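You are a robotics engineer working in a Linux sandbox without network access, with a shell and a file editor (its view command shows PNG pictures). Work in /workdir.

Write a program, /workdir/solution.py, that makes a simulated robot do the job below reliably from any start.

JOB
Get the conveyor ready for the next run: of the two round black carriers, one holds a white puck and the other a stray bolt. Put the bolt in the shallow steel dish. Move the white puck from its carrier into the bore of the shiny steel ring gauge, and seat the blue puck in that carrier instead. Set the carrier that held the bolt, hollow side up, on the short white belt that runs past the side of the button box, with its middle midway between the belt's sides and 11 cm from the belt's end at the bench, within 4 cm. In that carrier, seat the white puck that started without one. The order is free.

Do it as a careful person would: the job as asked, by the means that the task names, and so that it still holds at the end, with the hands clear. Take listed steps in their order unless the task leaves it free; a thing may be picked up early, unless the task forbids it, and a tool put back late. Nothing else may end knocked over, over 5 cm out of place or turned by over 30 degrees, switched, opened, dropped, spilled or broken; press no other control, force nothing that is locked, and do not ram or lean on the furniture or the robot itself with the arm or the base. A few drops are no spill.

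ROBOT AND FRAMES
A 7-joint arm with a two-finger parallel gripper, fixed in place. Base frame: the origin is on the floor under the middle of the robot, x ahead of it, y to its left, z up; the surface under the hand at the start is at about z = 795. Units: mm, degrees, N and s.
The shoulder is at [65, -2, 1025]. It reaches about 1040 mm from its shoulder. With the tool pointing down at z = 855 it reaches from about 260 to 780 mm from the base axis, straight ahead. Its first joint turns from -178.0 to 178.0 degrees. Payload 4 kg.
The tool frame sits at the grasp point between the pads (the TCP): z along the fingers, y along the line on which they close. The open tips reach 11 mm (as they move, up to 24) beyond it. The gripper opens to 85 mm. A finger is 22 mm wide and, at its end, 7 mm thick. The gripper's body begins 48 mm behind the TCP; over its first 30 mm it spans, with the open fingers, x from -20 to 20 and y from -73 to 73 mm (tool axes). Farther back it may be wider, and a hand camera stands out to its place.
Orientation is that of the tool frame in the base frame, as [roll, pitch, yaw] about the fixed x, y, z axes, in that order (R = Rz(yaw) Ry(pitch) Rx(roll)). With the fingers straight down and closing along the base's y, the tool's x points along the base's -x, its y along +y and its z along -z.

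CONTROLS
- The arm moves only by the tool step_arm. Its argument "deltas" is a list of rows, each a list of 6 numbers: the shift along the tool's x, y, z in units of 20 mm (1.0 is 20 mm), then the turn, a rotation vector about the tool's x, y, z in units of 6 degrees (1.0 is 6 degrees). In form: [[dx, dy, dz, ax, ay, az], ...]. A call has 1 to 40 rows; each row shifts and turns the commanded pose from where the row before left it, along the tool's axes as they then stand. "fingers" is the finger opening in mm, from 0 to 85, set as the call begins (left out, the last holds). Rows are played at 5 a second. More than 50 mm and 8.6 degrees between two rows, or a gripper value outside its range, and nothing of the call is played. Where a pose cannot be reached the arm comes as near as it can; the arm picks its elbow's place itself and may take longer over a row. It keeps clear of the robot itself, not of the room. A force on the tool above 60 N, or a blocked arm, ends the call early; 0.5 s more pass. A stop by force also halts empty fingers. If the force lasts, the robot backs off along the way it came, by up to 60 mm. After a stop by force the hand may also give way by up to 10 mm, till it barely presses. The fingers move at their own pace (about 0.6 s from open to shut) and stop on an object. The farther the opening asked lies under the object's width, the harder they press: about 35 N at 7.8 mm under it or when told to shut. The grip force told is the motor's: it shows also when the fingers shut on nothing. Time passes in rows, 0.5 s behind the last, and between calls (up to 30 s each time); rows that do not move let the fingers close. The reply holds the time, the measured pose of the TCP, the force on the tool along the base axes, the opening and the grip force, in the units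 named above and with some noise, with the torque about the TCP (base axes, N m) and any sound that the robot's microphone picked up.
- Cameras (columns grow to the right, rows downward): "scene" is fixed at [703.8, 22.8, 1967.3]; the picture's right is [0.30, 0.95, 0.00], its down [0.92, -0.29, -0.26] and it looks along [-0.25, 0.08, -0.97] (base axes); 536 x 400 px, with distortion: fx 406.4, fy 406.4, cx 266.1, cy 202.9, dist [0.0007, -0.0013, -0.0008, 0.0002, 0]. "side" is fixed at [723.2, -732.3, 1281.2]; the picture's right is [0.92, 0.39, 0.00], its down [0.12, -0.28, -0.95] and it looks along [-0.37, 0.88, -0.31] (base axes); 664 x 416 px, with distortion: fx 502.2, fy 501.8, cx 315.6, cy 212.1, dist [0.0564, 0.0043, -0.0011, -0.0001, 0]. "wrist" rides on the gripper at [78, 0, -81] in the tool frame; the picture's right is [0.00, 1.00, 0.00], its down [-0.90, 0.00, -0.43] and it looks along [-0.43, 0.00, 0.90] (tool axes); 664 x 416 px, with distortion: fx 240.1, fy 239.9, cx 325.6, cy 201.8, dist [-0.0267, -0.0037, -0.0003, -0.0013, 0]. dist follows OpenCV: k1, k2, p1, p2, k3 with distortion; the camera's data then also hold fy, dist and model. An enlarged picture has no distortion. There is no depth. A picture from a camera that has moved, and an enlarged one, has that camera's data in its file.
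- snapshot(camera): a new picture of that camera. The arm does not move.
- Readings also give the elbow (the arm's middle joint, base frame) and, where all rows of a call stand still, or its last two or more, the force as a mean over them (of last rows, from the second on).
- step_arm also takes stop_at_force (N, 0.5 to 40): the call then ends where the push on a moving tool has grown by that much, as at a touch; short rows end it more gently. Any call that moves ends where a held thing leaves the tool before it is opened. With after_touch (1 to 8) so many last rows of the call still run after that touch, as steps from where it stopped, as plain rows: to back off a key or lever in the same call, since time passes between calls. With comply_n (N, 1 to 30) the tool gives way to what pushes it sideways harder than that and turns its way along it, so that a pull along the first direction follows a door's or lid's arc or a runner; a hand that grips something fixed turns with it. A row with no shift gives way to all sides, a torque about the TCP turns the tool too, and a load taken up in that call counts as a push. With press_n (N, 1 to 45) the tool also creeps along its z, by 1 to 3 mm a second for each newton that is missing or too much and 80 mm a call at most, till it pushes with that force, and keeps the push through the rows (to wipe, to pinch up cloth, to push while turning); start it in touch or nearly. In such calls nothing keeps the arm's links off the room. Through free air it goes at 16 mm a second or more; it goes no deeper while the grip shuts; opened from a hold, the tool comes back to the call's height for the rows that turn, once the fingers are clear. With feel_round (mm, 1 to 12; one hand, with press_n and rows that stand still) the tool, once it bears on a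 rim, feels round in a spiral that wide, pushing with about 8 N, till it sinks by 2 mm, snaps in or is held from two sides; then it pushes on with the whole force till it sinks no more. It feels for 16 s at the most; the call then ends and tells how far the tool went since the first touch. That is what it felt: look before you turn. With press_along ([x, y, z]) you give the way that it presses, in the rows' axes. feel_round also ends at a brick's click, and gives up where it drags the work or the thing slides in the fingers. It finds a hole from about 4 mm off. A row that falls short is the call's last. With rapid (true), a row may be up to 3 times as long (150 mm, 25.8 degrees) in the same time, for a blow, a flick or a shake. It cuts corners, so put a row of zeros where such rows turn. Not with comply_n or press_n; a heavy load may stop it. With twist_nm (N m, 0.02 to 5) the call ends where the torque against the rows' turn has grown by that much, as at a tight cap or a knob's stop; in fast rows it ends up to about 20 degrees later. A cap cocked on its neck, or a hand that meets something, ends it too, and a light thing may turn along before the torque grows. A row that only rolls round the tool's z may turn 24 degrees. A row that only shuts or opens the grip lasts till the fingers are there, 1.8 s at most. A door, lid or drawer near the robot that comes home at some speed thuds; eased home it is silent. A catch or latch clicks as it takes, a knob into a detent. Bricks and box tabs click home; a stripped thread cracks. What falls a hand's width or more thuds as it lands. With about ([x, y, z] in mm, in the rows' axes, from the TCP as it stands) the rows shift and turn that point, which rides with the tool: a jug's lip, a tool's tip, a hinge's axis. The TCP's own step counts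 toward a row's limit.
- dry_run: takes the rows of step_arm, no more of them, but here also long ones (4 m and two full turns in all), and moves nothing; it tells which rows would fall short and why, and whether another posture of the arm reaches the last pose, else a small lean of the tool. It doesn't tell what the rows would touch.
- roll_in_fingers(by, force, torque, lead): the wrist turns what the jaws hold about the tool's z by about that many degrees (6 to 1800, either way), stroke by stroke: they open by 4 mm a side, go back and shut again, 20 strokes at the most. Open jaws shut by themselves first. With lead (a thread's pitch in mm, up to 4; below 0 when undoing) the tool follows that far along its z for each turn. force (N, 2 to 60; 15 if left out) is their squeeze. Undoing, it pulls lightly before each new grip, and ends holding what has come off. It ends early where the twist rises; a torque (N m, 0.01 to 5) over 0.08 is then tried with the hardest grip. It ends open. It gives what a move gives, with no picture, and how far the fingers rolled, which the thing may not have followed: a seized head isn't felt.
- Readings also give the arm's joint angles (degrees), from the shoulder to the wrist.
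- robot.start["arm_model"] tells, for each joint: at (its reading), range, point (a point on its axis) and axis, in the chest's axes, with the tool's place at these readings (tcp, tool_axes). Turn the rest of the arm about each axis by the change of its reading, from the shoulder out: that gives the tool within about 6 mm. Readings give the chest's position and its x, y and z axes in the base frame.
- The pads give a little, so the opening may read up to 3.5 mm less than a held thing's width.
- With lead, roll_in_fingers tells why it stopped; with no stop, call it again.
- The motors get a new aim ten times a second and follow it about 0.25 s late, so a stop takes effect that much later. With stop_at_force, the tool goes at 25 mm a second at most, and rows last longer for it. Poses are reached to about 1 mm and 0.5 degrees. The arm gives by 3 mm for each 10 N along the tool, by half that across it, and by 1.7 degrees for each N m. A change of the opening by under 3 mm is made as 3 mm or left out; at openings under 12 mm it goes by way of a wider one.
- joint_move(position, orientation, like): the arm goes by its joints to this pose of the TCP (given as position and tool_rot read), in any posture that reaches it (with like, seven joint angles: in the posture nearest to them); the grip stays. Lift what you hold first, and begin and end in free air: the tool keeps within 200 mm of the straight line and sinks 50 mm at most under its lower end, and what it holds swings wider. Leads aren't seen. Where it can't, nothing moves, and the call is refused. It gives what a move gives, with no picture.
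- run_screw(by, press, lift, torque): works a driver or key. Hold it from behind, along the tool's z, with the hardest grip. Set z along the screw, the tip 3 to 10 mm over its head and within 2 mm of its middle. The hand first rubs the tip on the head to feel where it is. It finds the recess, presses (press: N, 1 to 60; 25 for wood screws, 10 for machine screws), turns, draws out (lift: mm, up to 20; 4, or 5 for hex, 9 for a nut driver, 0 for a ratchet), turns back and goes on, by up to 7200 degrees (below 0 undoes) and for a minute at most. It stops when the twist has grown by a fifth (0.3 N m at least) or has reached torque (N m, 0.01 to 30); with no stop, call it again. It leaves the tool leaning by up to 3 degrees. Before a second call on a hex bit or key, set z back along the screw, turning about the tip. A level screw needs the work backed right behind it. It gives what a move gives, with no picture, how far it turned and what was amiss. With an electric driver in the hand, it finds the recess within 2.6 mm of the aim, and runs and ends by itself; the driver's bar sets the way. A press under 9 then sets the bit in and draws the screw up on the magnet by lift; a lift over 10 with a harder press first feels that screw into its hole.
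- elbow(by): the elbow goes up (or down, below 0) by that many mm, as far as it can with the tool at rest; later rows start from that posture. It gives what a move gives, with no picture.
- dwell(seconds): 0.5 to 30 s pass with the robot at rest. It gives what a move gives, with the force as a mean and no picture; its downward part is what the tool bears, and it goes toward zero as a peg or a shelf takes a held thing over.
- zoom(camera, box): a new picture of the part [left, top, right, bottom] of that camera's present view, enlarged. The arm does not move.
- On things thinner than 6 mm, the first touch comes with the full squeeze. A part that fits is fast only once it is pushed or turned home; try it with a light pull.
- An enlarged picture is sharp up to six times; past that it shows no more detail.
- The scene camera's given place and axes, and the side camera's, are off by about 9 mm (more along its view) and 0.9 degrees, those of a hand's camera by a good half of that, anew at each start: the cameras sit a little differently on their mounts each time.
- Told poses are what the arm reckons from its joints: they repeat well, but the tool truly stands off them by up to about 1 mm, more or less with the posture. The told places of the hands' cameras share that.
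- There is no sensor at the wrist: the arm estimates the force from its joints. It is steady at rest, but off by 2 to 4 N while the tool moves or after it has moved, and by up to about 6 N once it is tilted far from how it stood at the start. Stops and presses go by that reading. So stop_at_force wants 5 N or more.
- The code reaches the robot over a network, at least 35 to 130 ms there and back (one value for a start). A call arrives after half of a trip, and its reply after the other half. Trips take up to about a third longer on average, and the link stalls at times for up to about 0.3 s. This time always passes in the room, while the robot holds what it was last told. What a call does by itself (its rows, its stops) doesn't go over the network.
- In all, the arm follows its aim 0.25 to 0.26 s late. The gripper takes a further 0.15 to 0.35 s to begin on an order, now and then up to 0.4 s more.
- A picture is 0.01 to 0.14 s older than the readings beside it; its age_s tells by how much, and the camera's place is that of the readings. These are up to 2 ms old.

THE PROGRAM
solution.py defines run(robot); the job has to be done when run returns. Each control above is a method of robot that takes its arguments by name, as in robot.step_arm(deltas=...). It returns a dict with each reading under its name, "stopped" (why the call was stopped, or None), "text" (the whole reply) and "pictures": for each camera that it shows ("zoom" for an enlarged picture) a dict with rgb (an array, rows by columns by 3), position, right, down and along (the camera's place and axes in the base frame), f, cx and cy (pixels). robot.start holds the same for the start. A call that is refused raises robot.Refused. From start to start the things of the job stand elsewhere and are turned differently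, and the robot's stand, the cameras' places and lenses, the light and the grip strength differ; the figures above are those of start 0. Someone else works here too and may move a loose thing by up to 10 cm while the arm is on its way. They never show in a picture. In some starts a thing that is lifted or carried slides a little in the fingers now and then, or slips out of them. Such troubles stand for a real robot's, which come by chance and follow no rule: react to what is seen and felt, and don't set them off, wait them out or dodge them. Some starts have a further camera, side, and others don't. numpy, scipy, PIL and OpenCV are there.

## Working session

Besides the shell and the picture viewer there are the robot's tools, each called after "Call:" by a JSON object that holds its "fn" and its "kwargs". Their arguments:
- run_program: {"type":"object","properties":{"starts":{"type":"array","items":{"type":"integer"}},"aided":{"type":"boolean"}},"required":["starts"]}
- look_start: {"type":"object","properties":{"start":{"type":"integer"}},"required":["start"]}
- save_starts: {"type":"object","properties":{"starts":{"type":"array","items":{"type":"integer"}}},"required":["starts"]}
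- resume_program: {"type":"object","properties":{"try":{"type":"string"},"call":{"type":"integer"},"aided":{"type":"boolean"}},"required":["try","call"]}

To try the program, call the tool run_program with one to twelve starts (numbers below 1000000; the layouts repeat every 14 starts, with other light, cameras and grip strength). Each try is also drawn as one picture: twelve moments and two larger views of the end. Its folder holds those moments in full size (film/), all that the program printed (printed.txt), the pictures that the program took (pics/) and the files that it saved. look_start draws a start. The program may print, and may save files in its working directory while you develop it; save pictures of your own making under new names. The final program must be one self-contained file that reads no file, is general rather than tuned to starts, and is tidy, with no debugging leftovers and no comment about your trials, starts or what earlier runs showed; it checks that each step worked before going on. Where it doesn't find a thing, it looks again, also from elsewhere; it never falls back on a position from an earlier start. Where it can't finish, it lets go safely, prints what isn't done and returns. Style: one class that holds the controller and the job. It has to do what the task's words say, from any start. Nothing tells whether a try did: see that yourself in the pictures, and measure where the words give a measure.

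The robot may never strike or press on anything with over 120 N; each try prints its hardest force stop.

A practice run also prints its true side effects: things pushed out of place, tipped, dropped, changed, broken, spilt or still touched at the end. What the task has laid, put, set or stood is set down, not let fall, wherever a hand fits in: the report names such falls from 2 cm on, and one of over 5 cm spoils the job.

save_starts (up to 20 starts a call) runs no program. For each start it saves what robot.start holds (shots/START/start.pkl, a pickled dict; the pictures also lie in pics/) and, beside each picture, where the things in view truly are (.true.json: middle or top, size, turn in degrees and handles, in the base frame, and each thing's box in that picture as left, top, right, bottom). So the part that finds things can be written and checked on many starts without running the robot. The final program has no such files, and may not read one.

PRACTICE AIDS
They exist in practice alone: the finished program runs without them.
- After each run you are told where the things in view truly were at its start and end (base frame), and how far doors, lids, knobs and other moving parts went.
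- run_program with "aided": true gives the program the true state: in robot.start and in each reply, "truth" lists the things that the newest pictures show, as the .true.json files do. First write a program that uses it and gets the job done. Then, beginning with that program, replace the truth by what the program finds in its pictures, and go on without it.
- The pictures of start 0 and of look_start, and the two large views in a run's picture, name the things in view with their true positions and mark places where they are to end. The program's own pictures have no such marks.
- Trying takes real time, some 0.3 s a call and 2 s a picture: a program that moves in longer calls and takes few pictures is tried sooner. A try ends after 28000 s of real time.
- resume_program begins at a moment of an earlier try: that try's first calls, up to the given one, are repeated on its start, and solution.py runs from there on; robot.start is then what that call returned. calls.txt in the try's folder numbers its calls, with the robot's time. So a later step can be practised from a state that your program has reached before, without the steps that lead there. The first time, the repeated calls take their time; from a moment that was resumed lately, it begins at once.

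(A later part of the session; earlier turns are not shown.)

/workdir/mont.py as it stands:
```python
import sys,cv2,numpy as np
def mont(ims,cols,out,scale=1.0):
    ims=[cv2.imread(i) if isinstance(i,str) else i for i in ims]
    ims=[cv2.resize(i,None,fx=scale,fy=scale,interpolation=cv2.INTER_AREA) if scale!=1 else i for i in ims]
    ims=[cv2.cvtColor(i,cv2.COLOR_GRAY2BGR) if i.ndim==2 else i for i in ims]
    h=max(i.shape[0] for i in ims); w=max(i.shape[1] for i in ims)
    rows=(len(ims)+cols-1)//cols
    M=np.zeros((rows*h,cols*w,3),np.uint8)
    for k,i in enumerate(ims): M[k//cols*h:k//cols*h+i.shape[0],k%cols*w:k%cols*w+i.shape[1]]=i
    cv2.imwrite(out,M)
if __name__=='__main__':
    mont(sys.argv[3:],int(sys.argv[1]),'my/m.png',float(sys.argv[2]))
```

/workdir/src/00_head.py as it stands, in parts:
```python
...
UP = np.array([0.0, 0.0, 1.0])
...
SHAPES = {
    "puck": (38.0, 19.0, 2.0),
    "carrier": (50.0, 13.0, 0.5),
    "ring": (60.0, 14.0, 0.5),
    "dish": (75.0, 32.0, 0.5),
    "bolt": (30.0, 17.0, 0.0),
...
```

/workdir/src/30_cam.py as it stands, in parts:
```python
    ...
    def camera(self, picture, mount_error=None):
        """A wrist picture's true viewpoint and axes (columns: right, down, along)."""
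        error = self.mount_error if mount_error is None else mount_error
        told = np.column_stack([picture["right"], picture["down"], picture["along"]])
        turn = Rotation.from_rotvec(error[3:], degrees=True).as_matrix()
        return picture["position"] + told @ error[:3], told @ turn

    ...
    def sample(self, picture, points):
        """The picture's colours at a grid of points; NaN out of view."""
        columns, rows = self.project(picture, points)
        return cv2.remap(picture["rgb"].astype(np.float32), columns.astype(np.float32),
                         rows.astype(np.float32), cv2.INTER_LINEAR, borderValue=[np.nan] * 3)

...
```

Call:
{"fn": "run_program", "kwargs": {"starts": [4], "aided": true}}

```text
start 4: the program ran to its end; ended at 64 s after 40 calls; force stops 0; side effects: none; picture: runs/005_start4/film.png
truly, at the start (base frame, mm): bolt middle [391.0, 90.0, 812.0], turned -90.0 degrees; scrap dish top [449.0, 530.0, 799.0], turned 58.0 degrees; puck middle [746.0, 364.0, 963.0], turned -90.0 degrees; ring gauge bore top [390.0, 266.0, 795.0], turned 55.0 degrees; puck middle [213.0, 127.0, 804.0], turned 46.0 degrees; carrier top [746.0, 364.0, 953.0], turned -90.0 degrees; puck carrier middle [391.0, 90.0, 801.0], turned -90.0 degrees; cross belt start top [750.0, 160.0, 945.0], turned -90.0 degrees; puck middle [545.0, 98.0, 804.0], turned 4.0 degrees; carrier top [391.0, 90.0, 803.0], turned -90.0 degrees; ring gauge middle [390.0, 266.0, 802.0], turned 55.0 degrees; puck carrier middle [746.0, 364.0, 952.0], turned -90.0 degrees
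truly, at the end (base frame, mm): bolt middle [391.0, 90.0, 812.0], turned -90.0 degrees; scrap dish top [449.0, 530.0, 799.0], turned 58.0 degrees; puck middle [746.0, 364.0, 963.0], turned -90.0 degrees; ring gauge bore top [390.0, 266.0, 795.0], turned 55.0 degrees; puck middle [213.0, 127.0, 804.0], turned 46.0 degrees; carrier top [746.0, 364.0, 953.0], turned -90.0 degrees; puck carrier middle [391.0, 90.0, 801.0], turned -90.0 degrees; cross belt start top [750.0, 160.0, 945.0], turned -90.0 degrees; puck middle [545.0, 98.0, 804.0], turned 4.0 degrees; carrier top [391.0, 90.0, 803.0], turned -90.0 degrees; plain steel dish middle [449.0, 530.0, 811.0], turned 58.0 degrees; ring gauge middle [390.0, 266.0, 802.0], turned 55.0 degrees; puck carrier middle [746.0, 364.0, 952.0], turned -90.0 degrees
truly, parts that move: start button slides from 0 (shut) to 4 (open) mm: -0 at the start, -0 to -0 on the way, -0 at the end; direction switch turns from -30 (shut) to 30 (open) degrees: -30 at the start, -30 to -30 on the way, -30 at the end; stop button slides from 0 (shut) to 4 (open) mm: -0 at the start, -0 to -0 on the way, -0 at the end; reset button slides from 0 (shut) to 4 (open) mm: -0 at the start, -0 to -0 on the way, -0 at the end; jog button slides from 0 (shut) to 4 (open) mm: -0 at the start, -0 to -0 on the way, -0 at the end; camera hold switch turns from -30 (shut) to 30 (open) degrees: -30 at the start, -30 to -30 on the way, -30 at the end
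[7.3, 3.9, 2.6, 2.8, 1.5, 2.4, 7.4, 1.9, 1.4, 1.2, 8.0, 5.8, 3.4, 1.9, 3.8, 2.1, 6.0]
```

Call:
{"fn": "run_program", "kwargs": {"starts": [1,7,9,11,14,20], "aided": true}}

```text
start 1: the program ran to its end; ended at 68 s after 40 calls; force stops 0; side effects: none; picture: runs/006_start1/film.png
truly, at the start (base frame, mm): bolt middle [385.0, 90.0, 812.0], turned -90.0 degrees; scrap dish top [492.0, 530.0, 799.0], turned 92.0 degrees; puck middle [746.0, 364.0, 963.0], turned -90.0 degrees; ring gauge bore top [315.0, 290.0, 795.0], turned 140.0 degrees; puck middle [278.0, -57.0, 804.0], turned 14.0 degrees; carrier top [746.0, 364.0, 953.0], turned -90.0 degrees; puck carrier middle [385.0, 90.0, 801.0], turned -90.0 degrees; cross belt start top [750.0, 160.0, 945.0], turned -90.0 degrees; puck middle [467.0, 369.0, 804.0], turned 111.0 degrees; carrier top [385.0, 90.0, 803.0], turned -90.0 degrees; ring gauge middle [315.0, 290.0, 802.0], turned 140.0 degrees
truly, at the end (base frame, mm): bolt middle [385.0, 90.0, 812.0], turned -90.0 degrees; scrap dish top [492.0, 530.0, 799.0], turned 92.0 degrees; puck middle [746.0, 364.0, 963.0], turned -90.0 degrees; ring gauge bore top [315.0, 290.0, 795.0], turned 140.0 degrees; puck middle [278.0, -57.0, 804.0], turned 14.0 degrees; carrier top [746.0, 364.0, 953.0], turned -90.0 degrees; puck carrier middle [385.0, 90.0, 801.0], turned -90.0 degrees; cross belt start top [750.0, 160.0, 945.0], turned -90.0 degrees; puck middle [467.0, 369.0, 804.0], turned 111.0 degrees; carrier top [385.0, 90.0, 803.0], turned -90.0 degrees; plain steel dish middle [492.0, 530.0, 811.0], turned 92.0 degrees; ring gauge middle [315.0, 290.0, 802.0], turned 140.0 degrees; puck carrier middle [746.0, 364.0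, 952.0], turned -90.0 degrees
truly, parts that move: start button slides from 0 (shut) to 4 (open) mm: -0 at the start, -0 to -0 on the way, -0 at the end; direction switch turns from -30 (shut) to 30 (open) degrees: -30 at the start, -30 to -30 on the way, -30 at the end; stop button slides from 0 (shut) to 4 (open) mm: -0 at the start, -0 to -0 on the way, -0 at the end; reset button slides from 0 (shut) to 4 (open) mm: -0 at the start, -0 to -0 on the way, -0 at the end; jog button slides from 0 (shut) to 4 (open) mm: -0 at the start, -0 to -0 on the way, -0 at the end
[7.6, 3.9, 2.6, 2.7, 1.5, 2.5, 7.4, 1.9, 1.4, 1.2, 8.0, 5.8, 3.4, 2.6, 5.0, 2.9, 7.3]

start 7: the program ran to its end; ended at 62 s after 40 calls; force stops 0; side effects: none; picture: runs/006_start7/film.png
truly, at the start (base frame, mm): bolt middle [473.0, 90.0, 812.0], turned -90.0 degrees; scrap dish top [528.0, 560.0, 799.0], turned -166.0 degrees; puck middle [796.0, 364.0, 963.0], turned -90.0 degrees; ring gauge bore top [273.0, 225.0, 795.0], turned -119.0 degrees; puck middle [327.0, 24.0, 804.0], turned -63.0 degrees; carrier top [796.0, 364.0, 953.0], turned -90.0 degrees; puck carrier middle [473.0, 90.0, 801.0], turned -90.0 degrees; cross belt start top [800.0, 160.0, 945.0], turned -90.0 degrees; puck middle [426.0, 228.0, 804.0], turned -89.0 degrees; carrier top [473.0, 90.0, 803.0], turned -90.0 degrees; ring gauge middle [273.0, 225.0, 802.0], turned -119.0 degrees
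truly, at the end (base frame, mm): bolt middle [473.0, 90.0, 812.0], turned -90.0 degrees; scrap dish top [528.0, 560.0, 799.0], turned -166.0 degrees; puck middle [796.0, 364.0, 963.0], turned -90.0 degrees; ring gauge bore top [273.0, 225.0, 795.0], turned -119.0 degrees; puck middle [327.0, 24.0, 804.0], turned -63.0 degrees; carrier top [796.0, 364.0, 953.0], turned -90.0 degrees; puck carrier middle [473.0, 90.0, 801.0], turned -90.0 degrees; cross belt start top [800.0, 160.0, 945.0], turned -90.0 degrees; puck middle [426.0, 228.0, 804.0], turned -89.0 degrees; carrier top [473.0, 90.0, 803.0], turned -90.0 degrees; plain steel dish middle [528.0, 560.0, 811.0], turned -166.0 degrees; puck carrier middle [796.0, 364.0, 952.0], turned -90.0 degrees; ring gauge middle [273.0, 225.0, 802.0], turned -119.0 degrees
truly, parts that move: start button slides from 0 (shut) to 4 (open) mm: -0 at the start, -0 to -0 on the way, -0 at the end; direction switch turns from -30 (shut) to 30 (open) degrees: -30 at the start, -30 to -30 on the way, -30 at the end; stop button slides from 0 (shut) to 4 (open) mm: -0 at the start, -0 to -0 on the way, -0 at the end; reset button slides from 0 (shut) to 4 (open) mm: -0 at the start, -0 to -0 on the way, -0 at the end; jog button slides from 0 (shut) to 4 (open) mm: -0 at the start, -0 to -0 on the way, -0 at the end
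[6.4, 3.8, 2.5, 2.5, 1.4, 2.6, 6.9, 1.6, 1.4, 1.0, 7.5, 5.7, 2.9, 2.3, 2.9, 2.2, 7.8]

start 9: the program ran to its end; ended at 63 s after 37 calls; force stops 0; side effects: none; picture: runs/006_start9/film.png
truly, at the start (base frame, mm): bolt middle [385.0, -10.0, 812.0], turned -90.0 degrees; scrap dish top [379.0, 363.0, 799.0], turned 127.0 degrees; puck middle [746.0, 264.0, 963.0], turned -90.0 degrees; ring gauge bore top [219.0, 166.0, 795.0], turned 71.0 degrees; puck middle [237.0, -191.0, 804.0], turned 75.0 degrees; carrier top [746.0, 264.0, 953.0], turned -90.0 degrees; puck carrier middle [385.0, -10.0, 801.0], turned -90.0 degrees; cross belt start top [750.0, 60.0, 945.0], turned -90.0 degrees; puck middle [527.0, 160.0, 804.0], turned 46.0 degrees; carrier top [385.0, -10.0, 803.0], turned -90.0 degrees; start button middle [639.0, -205.0, 874.0], slid to -0.0 (shut 0.0, open 4.0); stop button middle [639.0, -267.0, 874.0], slid to -0.0 (shut 0.0, open 4.0); reset button middle [639.0, -329.0, 874.0], slid to -0.0 (shut 0.0, open 4.0); direction switch middle [740.0, -220.0, 881.0], turned to -30.0 degrees (shut -30.0, open 30.0); jog button middle [639.0, -391.0, 874.0], slid to -0.0 (shut 0.0, open 4.0); camera hold switch middle [740.0, -315.0, 881.0], turned to -30.0 degrees (shut -30.0, open 30.0)
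truly, at the end (base frame, mm): bolt middle [385.0, -10.0, 812.0], turned -90.0 degrees; scrap dish top [379.0, 363.0, 799.0], turned 127.0 degrees; puck middle [746.0, 264.0, 963.0], turned -90.0 degrees; ring gauge bore top [219.0, 166.0, 795.0], turned 71.0 degrees; puck middle [237.0, -191.0, 804.0], turned 75.0 degrees; carrier top [746.0, 264.0, 953.0], turned -90.0 degrees; puck carrier middle [385.0, -10.0, 801.0], turned -90.0 degrees; cross belt start top [750.0, 60.0, 945.0], turned -90.0 degrees; puck middle [527.0, 160.0, 804.0], turned 46.0 degrees; carrier top [385.0, -10.0, 803.0], turned -90.0 degrees; plain steel dish middle [379.0, 363.0, 811.0], turned 127.0 degrees; ring gauge middle [219.0, 166.0, 802.0], turned 71.0 degrees; puck carrier middle [746.0, 264.0, 952.0], turned -90.0 degrees
truly, parts that move: start button slides from 0 (shut) to 4 (open) mm: -0 at the start, -0 to -0 on the way, -0 at the end; stop button slides from 0 (shut) to 4 (open) mm: -0 at the start, -0 to -0 on the way, -0 at the end; reset button slides from 0 (shut) to 4 (open) mm: -0 at the start, -0 to -0 on the way, -0 at the end; direction switch turns from -30 (shut) to 30 (open) degrees: -30 at the start, -30 to -30 on the way, -30 at the end; jog button slides from 0 (shut) to 4 (open) mm: -0 at the start, -0 to -0 on the way, -0 at the end; camera hold switch turns from -30 (shut) to 30 (open) degrees: -30 at the start, -30 to -30 on the way, -30 at the end
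[9.4, 3.9, 2.6, 2.7, 2.2, 2.3, 7.4, 1.9, 1.4, 1.2, 8.1, 5.9, 3.5, 3.2, 4.9, 2.3]

start 11: the program ran to its end; ended at 64 s after 40 calls; force stops 0; side effects: none; picture: runs/006_start11/film.png
truly, at the start (base frame, mm): bolt middle [406.0, 40.0, 812.0], turned -90.0 degrees; scrap dish top [461.0, 504.0, 799.0], turned -42.0 degrees; puck middle [746.0, 314.0, 963.0], turned -90.0 degrees; ring gauge bore top [221.0, 249.0, 795.0], turned 121.0 degrees; puck middle [396.0, -92.0, 804.0], turned -133.0 degrees; carrier top [746.0, 314.0, 953.0], turned -90.0 degrees; puck carrier middle [406.0, 40.0, 801.0], turned -90.0 degrees; cross belt start top [750.0, 110.0, 945.0], turned -90.0 degrees; puck middle [518.0, 217.0, 804.0], turned -111.0 degrees; carrier top [406.0, 40.0, 803.0], turned -90.0 degrees; start button middle [639.0, -155.0, 874.0], slid to -0.0 (shut 0.0, open 4.0)
truly, at the end (base frame, mm): bolt middle [406.0, 40.0, 812.0], turned -90.0 degrees; scrap dish top [461.0, 504.0, 799.0], turned -42.0 degrees; puck middle [746.0, 314.0, 963.0], turned -90.0 degrees; ring gauge bore top [221.0, 249.0, 795.0], turned 121.0 degrees; puck middle [396.0, -92.0, 804.0], turned -133.0 degrees; carrier top [746.0, 314.0, 953.0], turned -90.0 degrees; puck carrier middle [406.0, 40.0, 801.0], turned -90.0 degrees; cross belt start top [750.0, 110.0, 945.0], turned -90.0 degrees; puck middle [518.0, 217.0, 804.0], turned -111.0 degrees; carrier top [406.0, 40.0, 803.0], turned -90.0 degrees; plain steel dish middle [461.0, 504.0, 811.0], turned -42.0 degrees; puck carrier middle [746.0, 314.0, 952.0], turned -90.0 degrees; ring gauge middle [221.0, 249.0, 802.0], turned 121.0 degrees
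truly, parts that move: start button slides from 0 (shut) to 4 (open) mm: -0 at the start, -0 to -0 on the way, -0 at the end; direction switch turns from -30 (shut) to 30 (open) degrees: -30 at the start, -30 to -30 on the way, -30 at the end; stop button slides from 0 (shut) to 4 (open) mm: -0 at the start, -0 to -0 on the way, -0 at the end; reset button slides from 0 (shut) to 4 (open) mm: -0 at the start, -0 to -0 on the way, -0 at the end; jog button slides from 0 (shut) to 4 (open) mm: -0 at the start, -0 to -0 on the way, -0 at the end; read button slides from 0 (shut) to 4 (open) mm: -0 at the start, -0 to -0 on the way, -0 at the end
[7.1, 3.8, 2.6, 2.7, 1.6, 2.2, 7.2, 1.9, 1.3, 1.2, 7.9, 5.8, 3.4, 2.1, 3.4, 2.9, 6.8]

start 14: the program ran to its end; ended at 68 s after 40 calls; force stops 0; side effects: none; picture: runs/006_start14/film.png
truly, at the start (base frame, mm): bolt middle [383.0, 40.0, 812.0], turned -90.0 degrees; scrap dish top [475.0, 522.0, 799.0], turned -97.0 degrees; puck middle [746.0, 314.0, 963.0], turned -90.0 degrees; ring gauge bore top [217.0, 109.0, 795.0], turned -91.0 degrees; puck middle [295.0, -134.0, 804.0], turned 88.0 degrees; carrier top [746.0, 314.0, 953.0], turned -90.0 degrees; puck carrier middle [383.0, 40.0, 801.0], turned -90.0 degrees; cross belt start top [750.0, 110.0, 945.0], turned -90.0 degrees; puck middle [406.0, 207.0, 804.0], turned 146.0 degrees; carrier top [383.0, 40.0, 803.0], turned -90.0 degrees; ring gauge middle [217.0, 109.0, 802.0], turned -91.0 degrees
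truly, at the end (base frame, mm): bolt middle [383.0, 40.0, 812.0], turned -90.0 degrees; scrap dish top [475.0, 522.0, 799.0], turned -97.0 degrees; puck middle [746.0, 314.0, 963.0], turned -90.0 degrees; ring gauge bore top [217.0, 109.0, 795.0], turned -91.0 degrees; puck middle [295.0, -134.0, 804.0], turned 88.0 degrees; carrier top [746.0, 314.0, 953.0], turned -90.0 degrees; puck carrier middle [383.0, 40.0, 801.0], turned -90.0 degrees; cross belt start top [750.0, 110.0, 945.0], turned -90.0 degrees; puck middle [406.0, 207.0, 804.0], turned 146.0 degrees; carrier top [383.0, 40.0, 803.0], turned -90.0 degrees; plain steel dish middle [475.0, 522.0, 811.0], turned -97.0 degrees; puck carrier middle [746.0, 314.0, 952.0], turned -90.0 degrees
truly, parts that move: start button slides from 0 (shut) to 4 (open) mm: -0 at the start, -0 to -0 on the way, -0 at the end; direction switch turns from -30 (shut) to 30 (open) degrees: -30 at the start, -30 to -30 on the way, -30 at the end; stop button slides from 0 (shut) to 4 (open) mm: -0 at the start, -0 to -0 on the way, -0 at the end; reset button slides from 0 (shut) to 4 (open) mm: -0 at the start, -0 to -0 on the way, -0 at the end; jog button slides from 0 (shut) to 4 (open) mm: -0 at the start, -0 to -0 on the way, -0 at the end; read button slides from 0 (shut) to 4 (open) mm: -0 at the start, -0 to -0 on the way, -0 at the end
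[7.6, 3.8, 2.5, 2.6, 1.5, 2.3, 7.2, 1.9, 1.2, 1.2, 7.9, 5.8, 3.4, 2.6, 4.3, 2.9, 8.9]

start 20: the program ran to its end; ended at 60 s after 40 calls; force stops 0; side effects: none; picture: runs/006_start20/film.png
truly, at the start (base frame, mm): bolt middle [545.0, 135.0, 812.0], turned -90.0 degrees; scrap dish top [536.0, 515.0, 799.0], turned -127.0 degrees; puck middle [796.0, 364.0, 963.0], turned -90.0 degrees; ring gauge bore top [336.0, 387.0, 795.0], turned -64.0 degrees; puck middle [398.0, -90.0, 804.0], turned -81.0 degrees; carrier top [796.0, 364.0, 953.0], turned -90.0 degrees; puck carrier middle [545.0, 135.0, 801.0], turned -90.0 degrees; cross belt start top [800.0, 160.0, 945.0], turned -90.0 degrees; puck middle [560.0, 242.0, 804.0], turned -161.0 degrees; carrier top [545.0, 135.0, 803.0], turned -90.0 degrees; ring gauge middle [336.0, 387.0, 802.0], turned -64.0 degrees
truly, at the end (base frame, mm): bolt middle [545.0, 135.0, 812.0], turned -90.0 degrees; scrap dish top [536.0, 515.0, 799.0], turned -127.0 degrees; puck middle [796.0, 364.0, 963.0], turned -90.0 degrees; ring gauge bore top [336.0, 387.0, 795.0], turned -64.0 degrees; puck middle [398.0, -90.0, 804.0], turned -81.0 degrees; carrier top [796.0, 364.0, 953.0], turned -90.0 degrees; puck carrier middle [545.0, 135.0, 801.0], turned -90.0 degrees; cross belt start top [800.0, 160.0, 945.0], turned -90.0 degrees; puck middle [560.0, 242.0, 804.0], turned -161.0 degrees; carrier top [545.0, 135.0, 803.0], turned -90.0 degrees; plain steel dish middle [536.0, 515.0, 811.0], turned -127.0 degrees; ring gauge middle [336.0, 387.0, 802.0], turned -64.0 degrees; puck carrier middle [796.0, 364.0, 952.0], turned -90.0 degrees
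truly, parts that move: start button slides from 0 (shut) to 4 (open) mm: -0 at the start, -0 to -0 on the way, -0 at the end; direction switch turns from -30 (shut) to 30 (open) degrees: -30 at the start, -30 to -30 on the way, -30 at the end; stop button slides from 0 (shut) to 4 (open) mm: -0 at the start, -0 to -0 on the way, -0 at the end; reset button slides from 0 (shut) to 4 (open) mm: -0 at the start, -0 to -0 on the way, -0 at the end; camera hold switch turns from -30 (shut) to 30 (open) degrees: -30 at the start, -30 to -30 on the way, -30 at the end; jog button slides from 0 (shut) to 4 (open) mm: -0 at the start, -0 to -0 on the way, -0 at the end; read button slides from 0 (shut) to 4 (open) mm: -0 at the start, -0 to -0 on the way, -0 at the end
[6.8, 3.8, 2.5, 2.7, 1.3, 2.5, 6.5, 1.7, 1.4, 1.1, 7.2, 5.6, 2.7, 2.9, 3.4, 2.0, 5.9]
```

```bash
cd /workdir; cat > data.py <<'E'
import json,glob,pickle,os,numpy as np,cv2
from mont import mont
def loadpic(f):
    p=json.load(open(f[:-4]+'.json'))
    p={k:(np.array(v,float) if isinstance(v,list) else v) for k,v in p.items()}
    p['rgb']=cv2.imread(f)[:,:,::-1].copy(); p['file']=f
    return p
RUNS=sorted(glob.glob('runs/005_*')+glob.glob('runs/006_*'))
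def load(run):
    tags=json.load(open(run+'/tags.json'))
    fs=[f for f in sorted(glob.glob(run+'/pics/*.png')) if not os.path.basename(f).startswith('000')]
    assert len(fs)==len(tags)
    out=[]
    for t,f in zip(tags,fs):
        p=loadpic(f); p['tag']=t[0]; p['reading']={'position':t[1],'tool_rot':t[2],'joint angles':t[3]}; out.append(p)
    T=json.load(open(run+'/truth.json'))
    tr=lambda n:[np.array(t.get('centre',t.get('top'))) for t in T if t['name']==n]
    return out,tr
def job(extra=''):
    src=''.join(open(f).read() for f in sorted(glob.glob('src/[0-9]*.py')))
    ns={'__name__':'sol'}; exec(compile(src,'sol','exec'),ns)
    class R: start=pickle.load(open('shots/0/start.pkl','rb'))
    j=ns['ConveyorJob'](R); j.ns=ns
    return j
E
python3 -c "
from data import *
ims=[]
for r in RUNS:
    P,tr=load(r)
    for tag,k in (('bench',1),('belt',0),('ring',0),('dish',0)):
        c=[p for p in P if p['tag']==tag]
        ims.append(c[k]['rgb'][:,:,::-1] if c else ims[0]*0)
mont(ims,4,'my/m.png',0.55)
"
```

```text
(no output)
```

View /workdir/my/m.png

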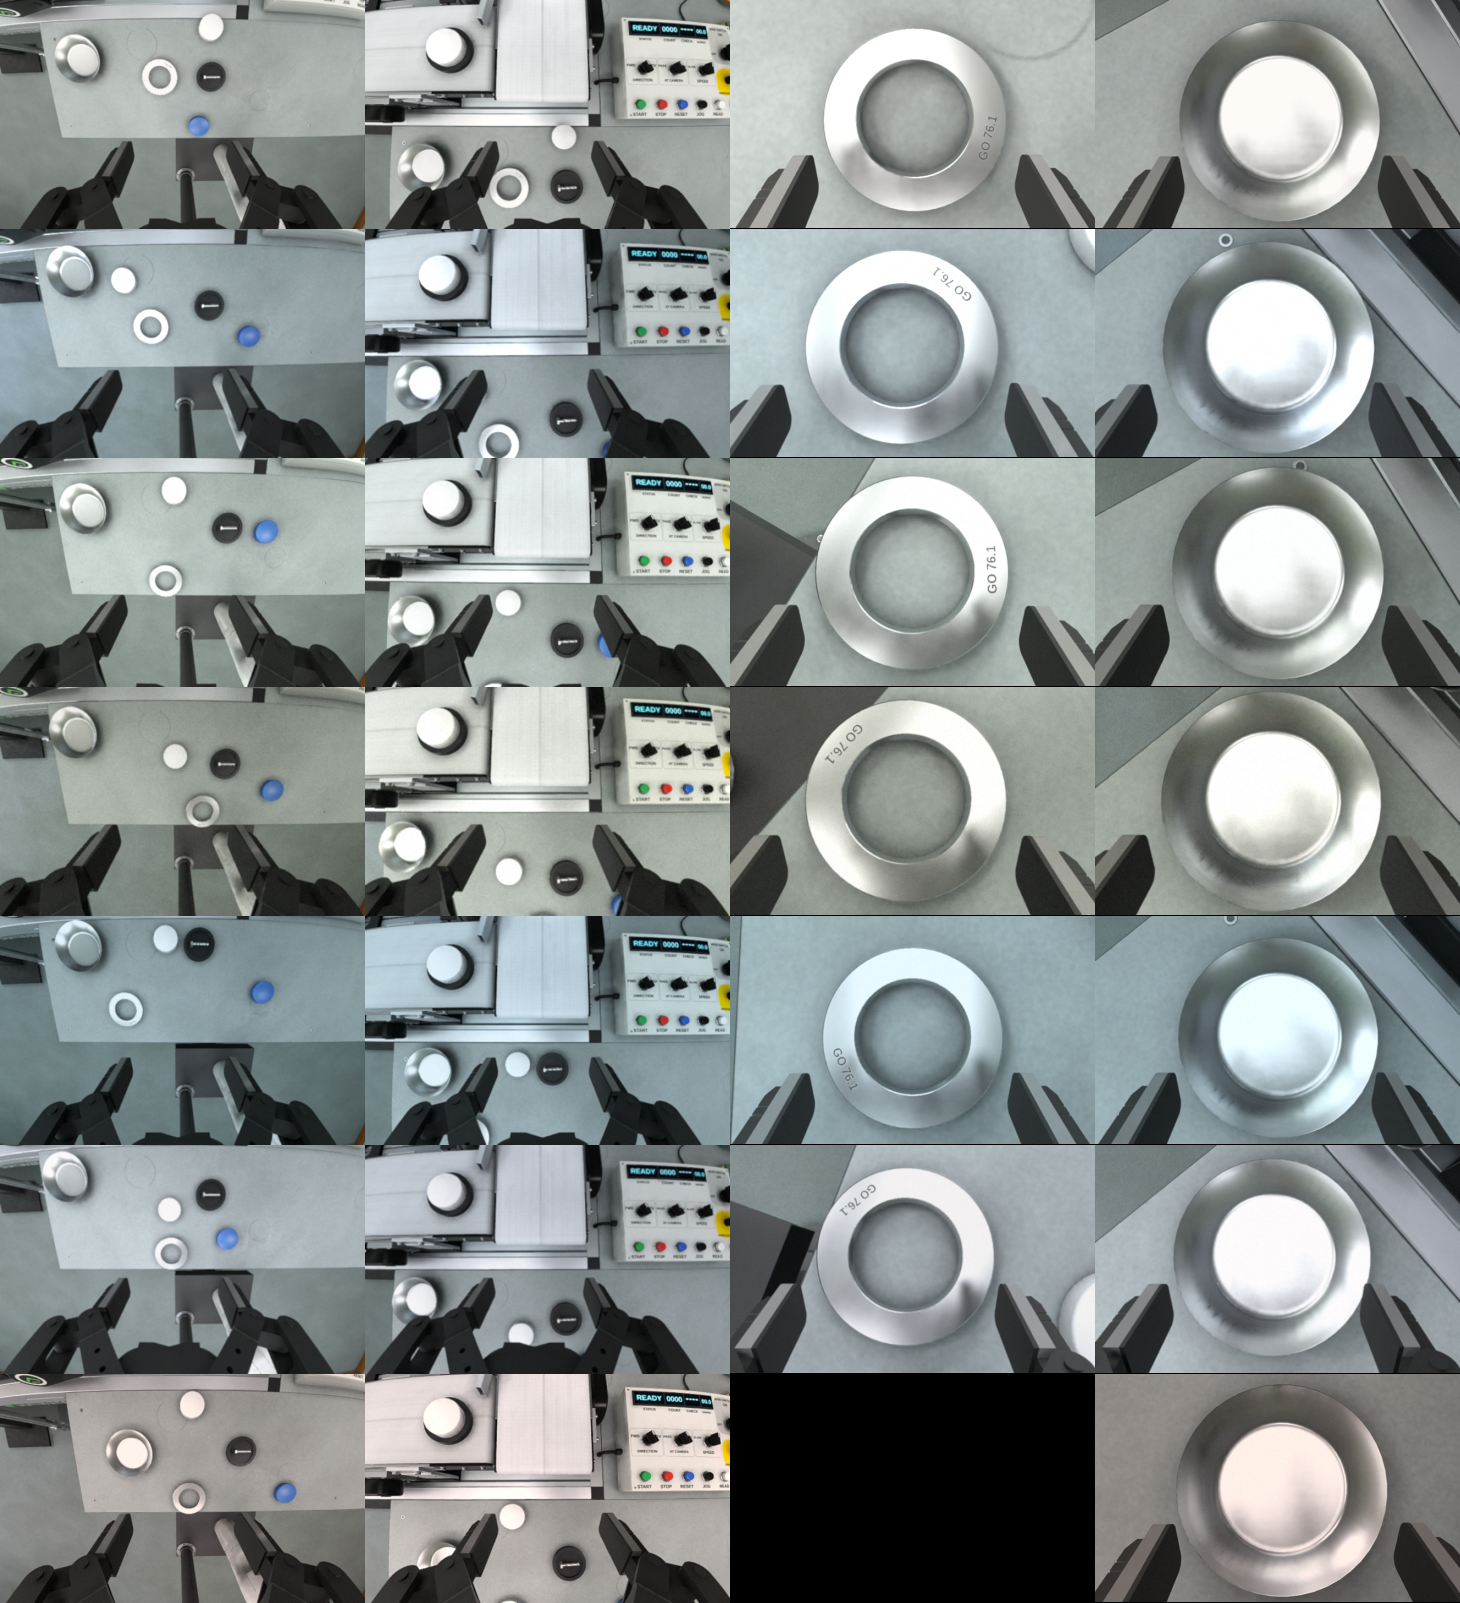

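```bash
cd /workdir; cat > src/40_fit.py <<'E'
    # ------------------------------------------------------------------ measuring round things

    def outline(self, picture, thing, offsets, count):
        """Points [direction, offset] about where a round thing's outline should be seen."""
        radius, height, rounding = SHAPES[thing["shape"]]
        up = thing.get("up", UP)
        spokes = self.spokes(up, count)
        view = thing["at"] + height * up + radius * spokes - self.camera(picture)[0]
        slope = np.sum(view * spokes, axis=1) / np.abs(view @ up)
        on_top = (slope > 0) | (thing["shape"] == "dish")
        level = np.where(on_top, height - rounding, rounding)
        reach = radius - rounding + rounding * np.hypot(1, slope)
        points = (thing["at"] + level[:, None, None] * up
                  + (reach[:, None] + offsets)[..., None] * spokes[:, None])
        return points, on_top

    def trace(self, picture, thing, search, growth):
        """Find a round thing's outline within `search` mm of its place and `growth` mm of its size.

        Returns the rays to it in the camera's frame, and for each whether it meets the top edge.
        """
        radius = SHAPES[thing["shape"]][0]
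        count, pitch = 120, max(0.1, search / 30)
        steps = int((search + growth + 1) / pitch)
        offsets = np.arange(-steps, steps + 1) * pitch
        points, on_top = self.outline(picture, thing, offsets, 3 * count)
        polar = ndimage.uniform_filter1d(np.sqrt(self.sample(picture, points)), 3, axis=0, mode="wrap")
        points, on_top = points[::3], on_top[::3]
        slope = ndimage.gaussian_filter1d(polar[::3], 2.0, axis=1, order=1, mode="nearest")
        edge = np.nan_to_num(np.linalg.norm(slope, axis=2))
        noise = np.median(edge[edge > 0]) + 1e-3 if edge.any() else 1.0
        vote = ndimage.maximum_filter1d(edge / (edge + 6 * noise), 3, axis=1)

        angles, rows = np.arange(count) * 2 * np.pi / count, np.arange(count)
        shifts = np.arange(-search, search + 0.01, 2 * pitch)
        x, y = (grid.reshape(-1, 1) for grid in np.meshgrid(shifts, shifts))
        along, across = x * np.cos(angles) + y * np.sin(angles), y * np.cos(angles) - x * np.sin(angles)
        curves = np.concatenate([along + np.sqrt(size ** 2 - across ** 2) - radius
                                 for size in radius + np.arange(-growth, growth + 0.01, 2 * pitch)])
        curves = np.clip(np.rint(curves / pitch).astype(int) + steps, 6, 2 * steps - 6)
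        best = curves[np.argmax(vote[rows, curves].sum(1))]

        window = edge[rows[:, None], best[:, None] + np.arange(-5, 6)]
        peak = best + np.argmax(window, axis=1) - 5
        before, at, after = (edge[rows, peak + k] for k in (-1, 0, 1))
        found = (at > 3.5 * noise) & (at > before) & (at > after) & (before > 0) & (after > 0)
        fraction = 0.5 * (before - after) / np.minimum(before + after - 2 * at, -1e-9)
        hits = points[rows, peak] + fraction[:, None] * (points[rows, peak + 1] - points[rows, peak])
        origin, axes = self.camera(picture)
        return ((hits - origin) @ axes)[found], on_top[found]

    def misfit(self, picture, traced, thing, mount_error=None):
        """How far, in mm, traced rays pass outside a round thing."""
        radius, height, rounding = SHAPES[thing["shape"]]
        up = thing.get("up", UP)
        origin, axes = self.camera(picture, mount_error)
        rays = traced[0] @ axes.T
        middles = thing["at"] + np.outer(np.where(traced[1], height - rounding, rounding), up)
        rays = rays / np.abs(rays @ up)[:, None]
        radial = origin - middles + rays * ((origin - middles) @ up)[:, None]
        distance = np.linalg.norm(radial, axis=1)
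        slope = np.sum(rays * radial, axis=1) / distance
        return distance - (radius - rounding + rounding * np.hypot(1, slope))

    def fit_outline(self, picture, thing, search, height_play=0.5, tilt_play=0.01):
        """A round thing's place refined from a picture, with the share of its outline that agrees.

        The plays are how uncertain its height (mm) and its tilt (degrees) are beforehand.
        """
        fitted = dict(thing, support=0.0)
        up = thing.get("up", UP)
        hinges = self.spokes(up, 4)[:2]
        radius = SHAPES[thing["shape"]][0]
        distance = np.linalg.norm(self.camera(picture)[0] - thing["at"])
        growth = min(4.0, 0.4 + 2 * height_play * radius / distance)

        def placed(change):
            turn = Rotation.from_rotvec(change[3:] @ hinges, degrees=True)
            return dict(thing, at=thing["at"] + change[:3], up=turn.apply(up))

        def residuals(change):
            priors = [change[:3] @ up / height_play, *change[3:] / tilt_play]
            return np.r_[self.misfit(picture, traced, placed(change)) / 0.5, priors]

        change = np.zeros(5)
        for reach, grow in ((search, growth), (1.5, min(growth, 1.0)), (0.6, 0.4)):
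            traced = self.trace(picture, fitted, reach, grow)
            if len(traced[0]) < 20:
                return dict(thing, support=0.0)
            change = least_squares(residuals, change, loss="soft_l1", f_scale=0.5).x
            fitted = placed(change)
        fitted["support"] = np.sum(np.abs(self.misfit(picture, traced, fitted)) < 0.4) / 120
        return fitted

    def solve_mount(self, views, thing):
        """The camera's error on its mount from (picture, traced outline) views of one thing."""
        def residuals(unknown):
            placed = dict(thing, at=unknown[6:])
            misses = [self.misfit(picture, traced, placed, unknown[:6]) / np.sqrt(len(traced[0])) / 0.15
                      for picture, traced in views]
            return np.concatenate([*misses, unknown[:3] / 6, unknown[3:6] / 0.6,
                                   [(unknown[8] - self.bench) / 0.7]])
        unknown = least_squares(residuals, np.r_[self.mount_error, thing["at"]]).x
        placed = dict(thing, at=unknown[6:])
        worst = max(np.sqrt(np.mean(self.misfit(picture, traced, placed, unknown[:6]) ** 2))
                    for picture, traced in views)
        return unknown[:6], placed, worst

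E
cat > t_cal.py <<'E'
from data import *
import time
np.set_printoptions(precision=2,suppress=True,linewidth=200)
CAL={}
for r in RUNS:
    j=job(); P,tr=load(r)
    c=[p for p in tr('puck carrier') if p[2]<900][0]; c[2]=795
    th=dict(shape='carrier',at=c+[3,-3,0]); views=[]; t=time.time(); sup=[]
    for p in [p for p in P if p['tag']=='cal']:
        f=j.fit_outline(p,th,14,height_play=8); sup.append(f['support'])
        rays,top=j.trace(p,f,0.6,0.4); k=np.abs(j.misfit(p,(rays,top),f))<0.4
        views.append((p,(rays[k],top[k])))
    e,pl,w=j.solve_mount(views,th); j.mount_error=e; CAL[r]=e
    print(r,e,pl['at']-c,'worst %.2f'%w,np.array(sup),'%.1fs'%(time.time()-t))
    print('   per view',*[j.fit_outline(p,pl,2,height_play=8)['at']-pl['at'] for p,_ in views])
    out=[]
    for p in P:
        if p['tag'] in('puck','ring','dish','A'):
            for shape,name,dz in {'puck':[('puck','puck',-9.5)],'A':[('puck','puck',-9.5),('carrier','carrier',-8)],'ring':[('ring','ring gauge bore',0)],'dish':[('dish','scrap dish',-4)]}[p['tag']]:
                c=min(tr(name),key=lambda q:np.linalg.norm((q-p['position'])[:2]))+[0,0,dz]
                f=j.fit_outline(p,dict(shape=shape,at=c+[4,-3,0]),8,height_play=4)
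                out.append('%s %s %.2f'%(shape,f['at']-c,f['support']))
    print('   ',' | '.join(out))
pickle.dump(CAL,open('my/cal.pkl','wb'))
E
python3 t_cal.py
```

```text
runs/005_start4 [-1.65 -4.33 -2.44 -0.09  0.3  -0.01] [-0.03  0.63 -0.06] worst 0.11 [1.   0.98 0.97 1.   1.   1.   1.  ] 0.3s
   per view [ 0.03 -0.   -0.62] [-0.16 -0.02 -0.11] [-0.   -0.01  0.1 ] [ 0.04 -0.01 -0.1 ] [0.02 0.1  0.09] [ 0.07 -0.03 -0.05] [-0.03 -0.03  0.06]
    puck [0.16 0.17 0.61] 1.00 | carrier [0.11 0.17 0.13] 1.00 | puck [-0.12  0.63 -0.25] 0.92 | puck [-0.24  0.57  0.47] 0.88 | ring [-0.    0.28 -1.56] 0.94 | dish [-0.33  0.23 -2.12] 0.88
runs/006_start1 [ 6.5  -1.11  7.31  0.18 -0.09  0.46] [ 0.04 -0.72 -0.11] worst 0.16 [1.   0.97 1.   1.   1.   1.   1.  ] 0.3s
   per view [ 0.01  0.02 -0.43] [-0.21 -0.04  0.04] [ 0.11  0.04 -0.05] [ 0.08 -0.07 -0.04] [-0.04  0.1  -0.01] [0.06 0.05 0.05] [-0.   -0.08 -0.26]
    puck [ 0.03 -0.87  0.9 ] 1.00 | carrier [-0.1  -0.73  0.19] 1.00 | puck [-0.1  -0.41 -0.36] 1.00 | puck [ 0.04 -0.89  0.23] 1.00 | ring [-0.09 -0.5  -1.35] 0.91 | dish [-0.29 -1.16 -1.95] 0.85
runs/006_start11 [ 1.28  2.92  3.25  0.68 -0.49 -0.56] [ 2.04 -1.02  2.62] worst 4.65 [1.   0.97 1.   1.   1.   0.28 1.  ] 0.3s
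   per view [ 0.12 -0.83  2.16] [-0.72 -0.01  2.44] [-0.84  0.48  2.64] [-0.72  0.58  2.63] [1.6  2.37 2.48] [-3.27  3.77  2.32] [-1.65 -0.15  2.43]
    puck [ 0.19 -0.39  5.96] 1.00 | carrier [ 0.31 -0.2   5.48] 1.00 | puck [0.15 0.29 4.78] 0.97 | puck [-0.03 -0.25  5.73] 1.00 | ring [-0.13 -0.6   3.95] 0.88 | dish [-0.02  0.18  3.51] 0.87
runs/006_start14 [ 3.3   1.85 14.35 -0.    0.17 -0.19] [ 0.56 -0.74  0.  ] worst 0.17 [1.   0.97 1.   1.   1.   1.   1.  ] 0.3s
   per view [ 0.02 -0.01 -0.35] [-0.17  0.07  0.04] [ 0.23 -0.12 -0.28] [-0.02  0.02 -0.1 ] [-0.06  0.07 -0.1 ] [ 0.    0.05 -0.04] [ 0.06 -0.06  0.2 ]
    puck [ 0.35 -0.57  1.25] 1.00 | carrier [ 0.27 -0.54  0.62] 1.00 | puck [ 0.42 -0.74 -0.21] 0.94 | puck [ 0.44 -0.72  0.5 ] 1.00 | ring [ 0.46 -0.7  -1.24] 0.91 | dish [ 0.24 -0.92 -1.66] 0.80
runs/006_start20 [ 1.12 -4.74 -3.88  0.11 -0.12  0.14] [ 0.81 -0.59 -0.13] worst 0.20 [1.   0.97 0.98 1.   1.   1.   1.  ] 0.3s
   per view [ 0.04  0.01 -0.3 ] [-0.24 -0.1   0.06] [ 0.11  0.05 -0.13] [ 0.14  0.08 -0.19] [-0.04 -0.02 -0.14] [-0.    0.01 -0.07] [ 0.01 -0.02  0.04]
    puck [ 1.1  -0.65  1.37] 1.00 | carrier [ 1.06 -0.59  0.69] 1.00 | puck [ 0.9  -0.34 -0.48] 0.98 | puck [ 0.64 -0.48  0.43] 1.00 | ring [ 0.93 -0.63 -1.54] 0.93 | dish [ 1.21 -0.63 -1.63] 0.87
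runs/006_start7 [ 5.07  2.43 -8.02  0.21 -0.21  0.32] [ 0.49 -0.93 -0.32] worst 0.18 [1.   0.94 0.97 1.   1.   1.   1.  ] 0.3s
   per view [ 0.    0.08 -0.19] [-0.   -0.01 -0.07] [-0.02 -0.2  -0.36] [ 0.    0.02 -0.09] [0.06 0.18 0.38] [0.07 0.03 0.26] [-0.   -0.07 -0.09]
    puck [ 0.69 -0.96  1.17] 1.00 | carrier [ 0.72 -0.84  0.06] 1.00 | puck [ 0.07 -0.95 -0.6 ] 0.77 | puck [ 0.65 -0.82  0.38] 1.00 | ring [ 0.47 -0.87 -1.41] 0.89 | dish [ 0.79 -0.82 -1.86] 0.87
runs/006_start9 [-3.33 -0.23  7.61 -0.03  0.08  0.46] [-1.22 -0.01  0.5 ] worst 0.27 [1.   1.   0.98 1.   1.   1.   1.  ] 0.3s
   per view [-0.01  0.03 -0.3 ] [0.03 0.03 0.02] [-0.02 -0.38  0.18] [0.11 0.24 0.22] [-0.24 -0.03 -0.02] [-0.15  0.14 -0.1 ] [ 0.25 -0.03 -0.02]
    puck [-1.22 -0.53 -0.13] 1.00 | carrier [-1.33 -0.5  -0.01] 1.00 | puck [-0.94  0.9   0.2 ] 1.00 | puck [-1.33 -0.36  0.54] 1.00 | dish [-1.35 -0.84 -1.89] 0.92
```

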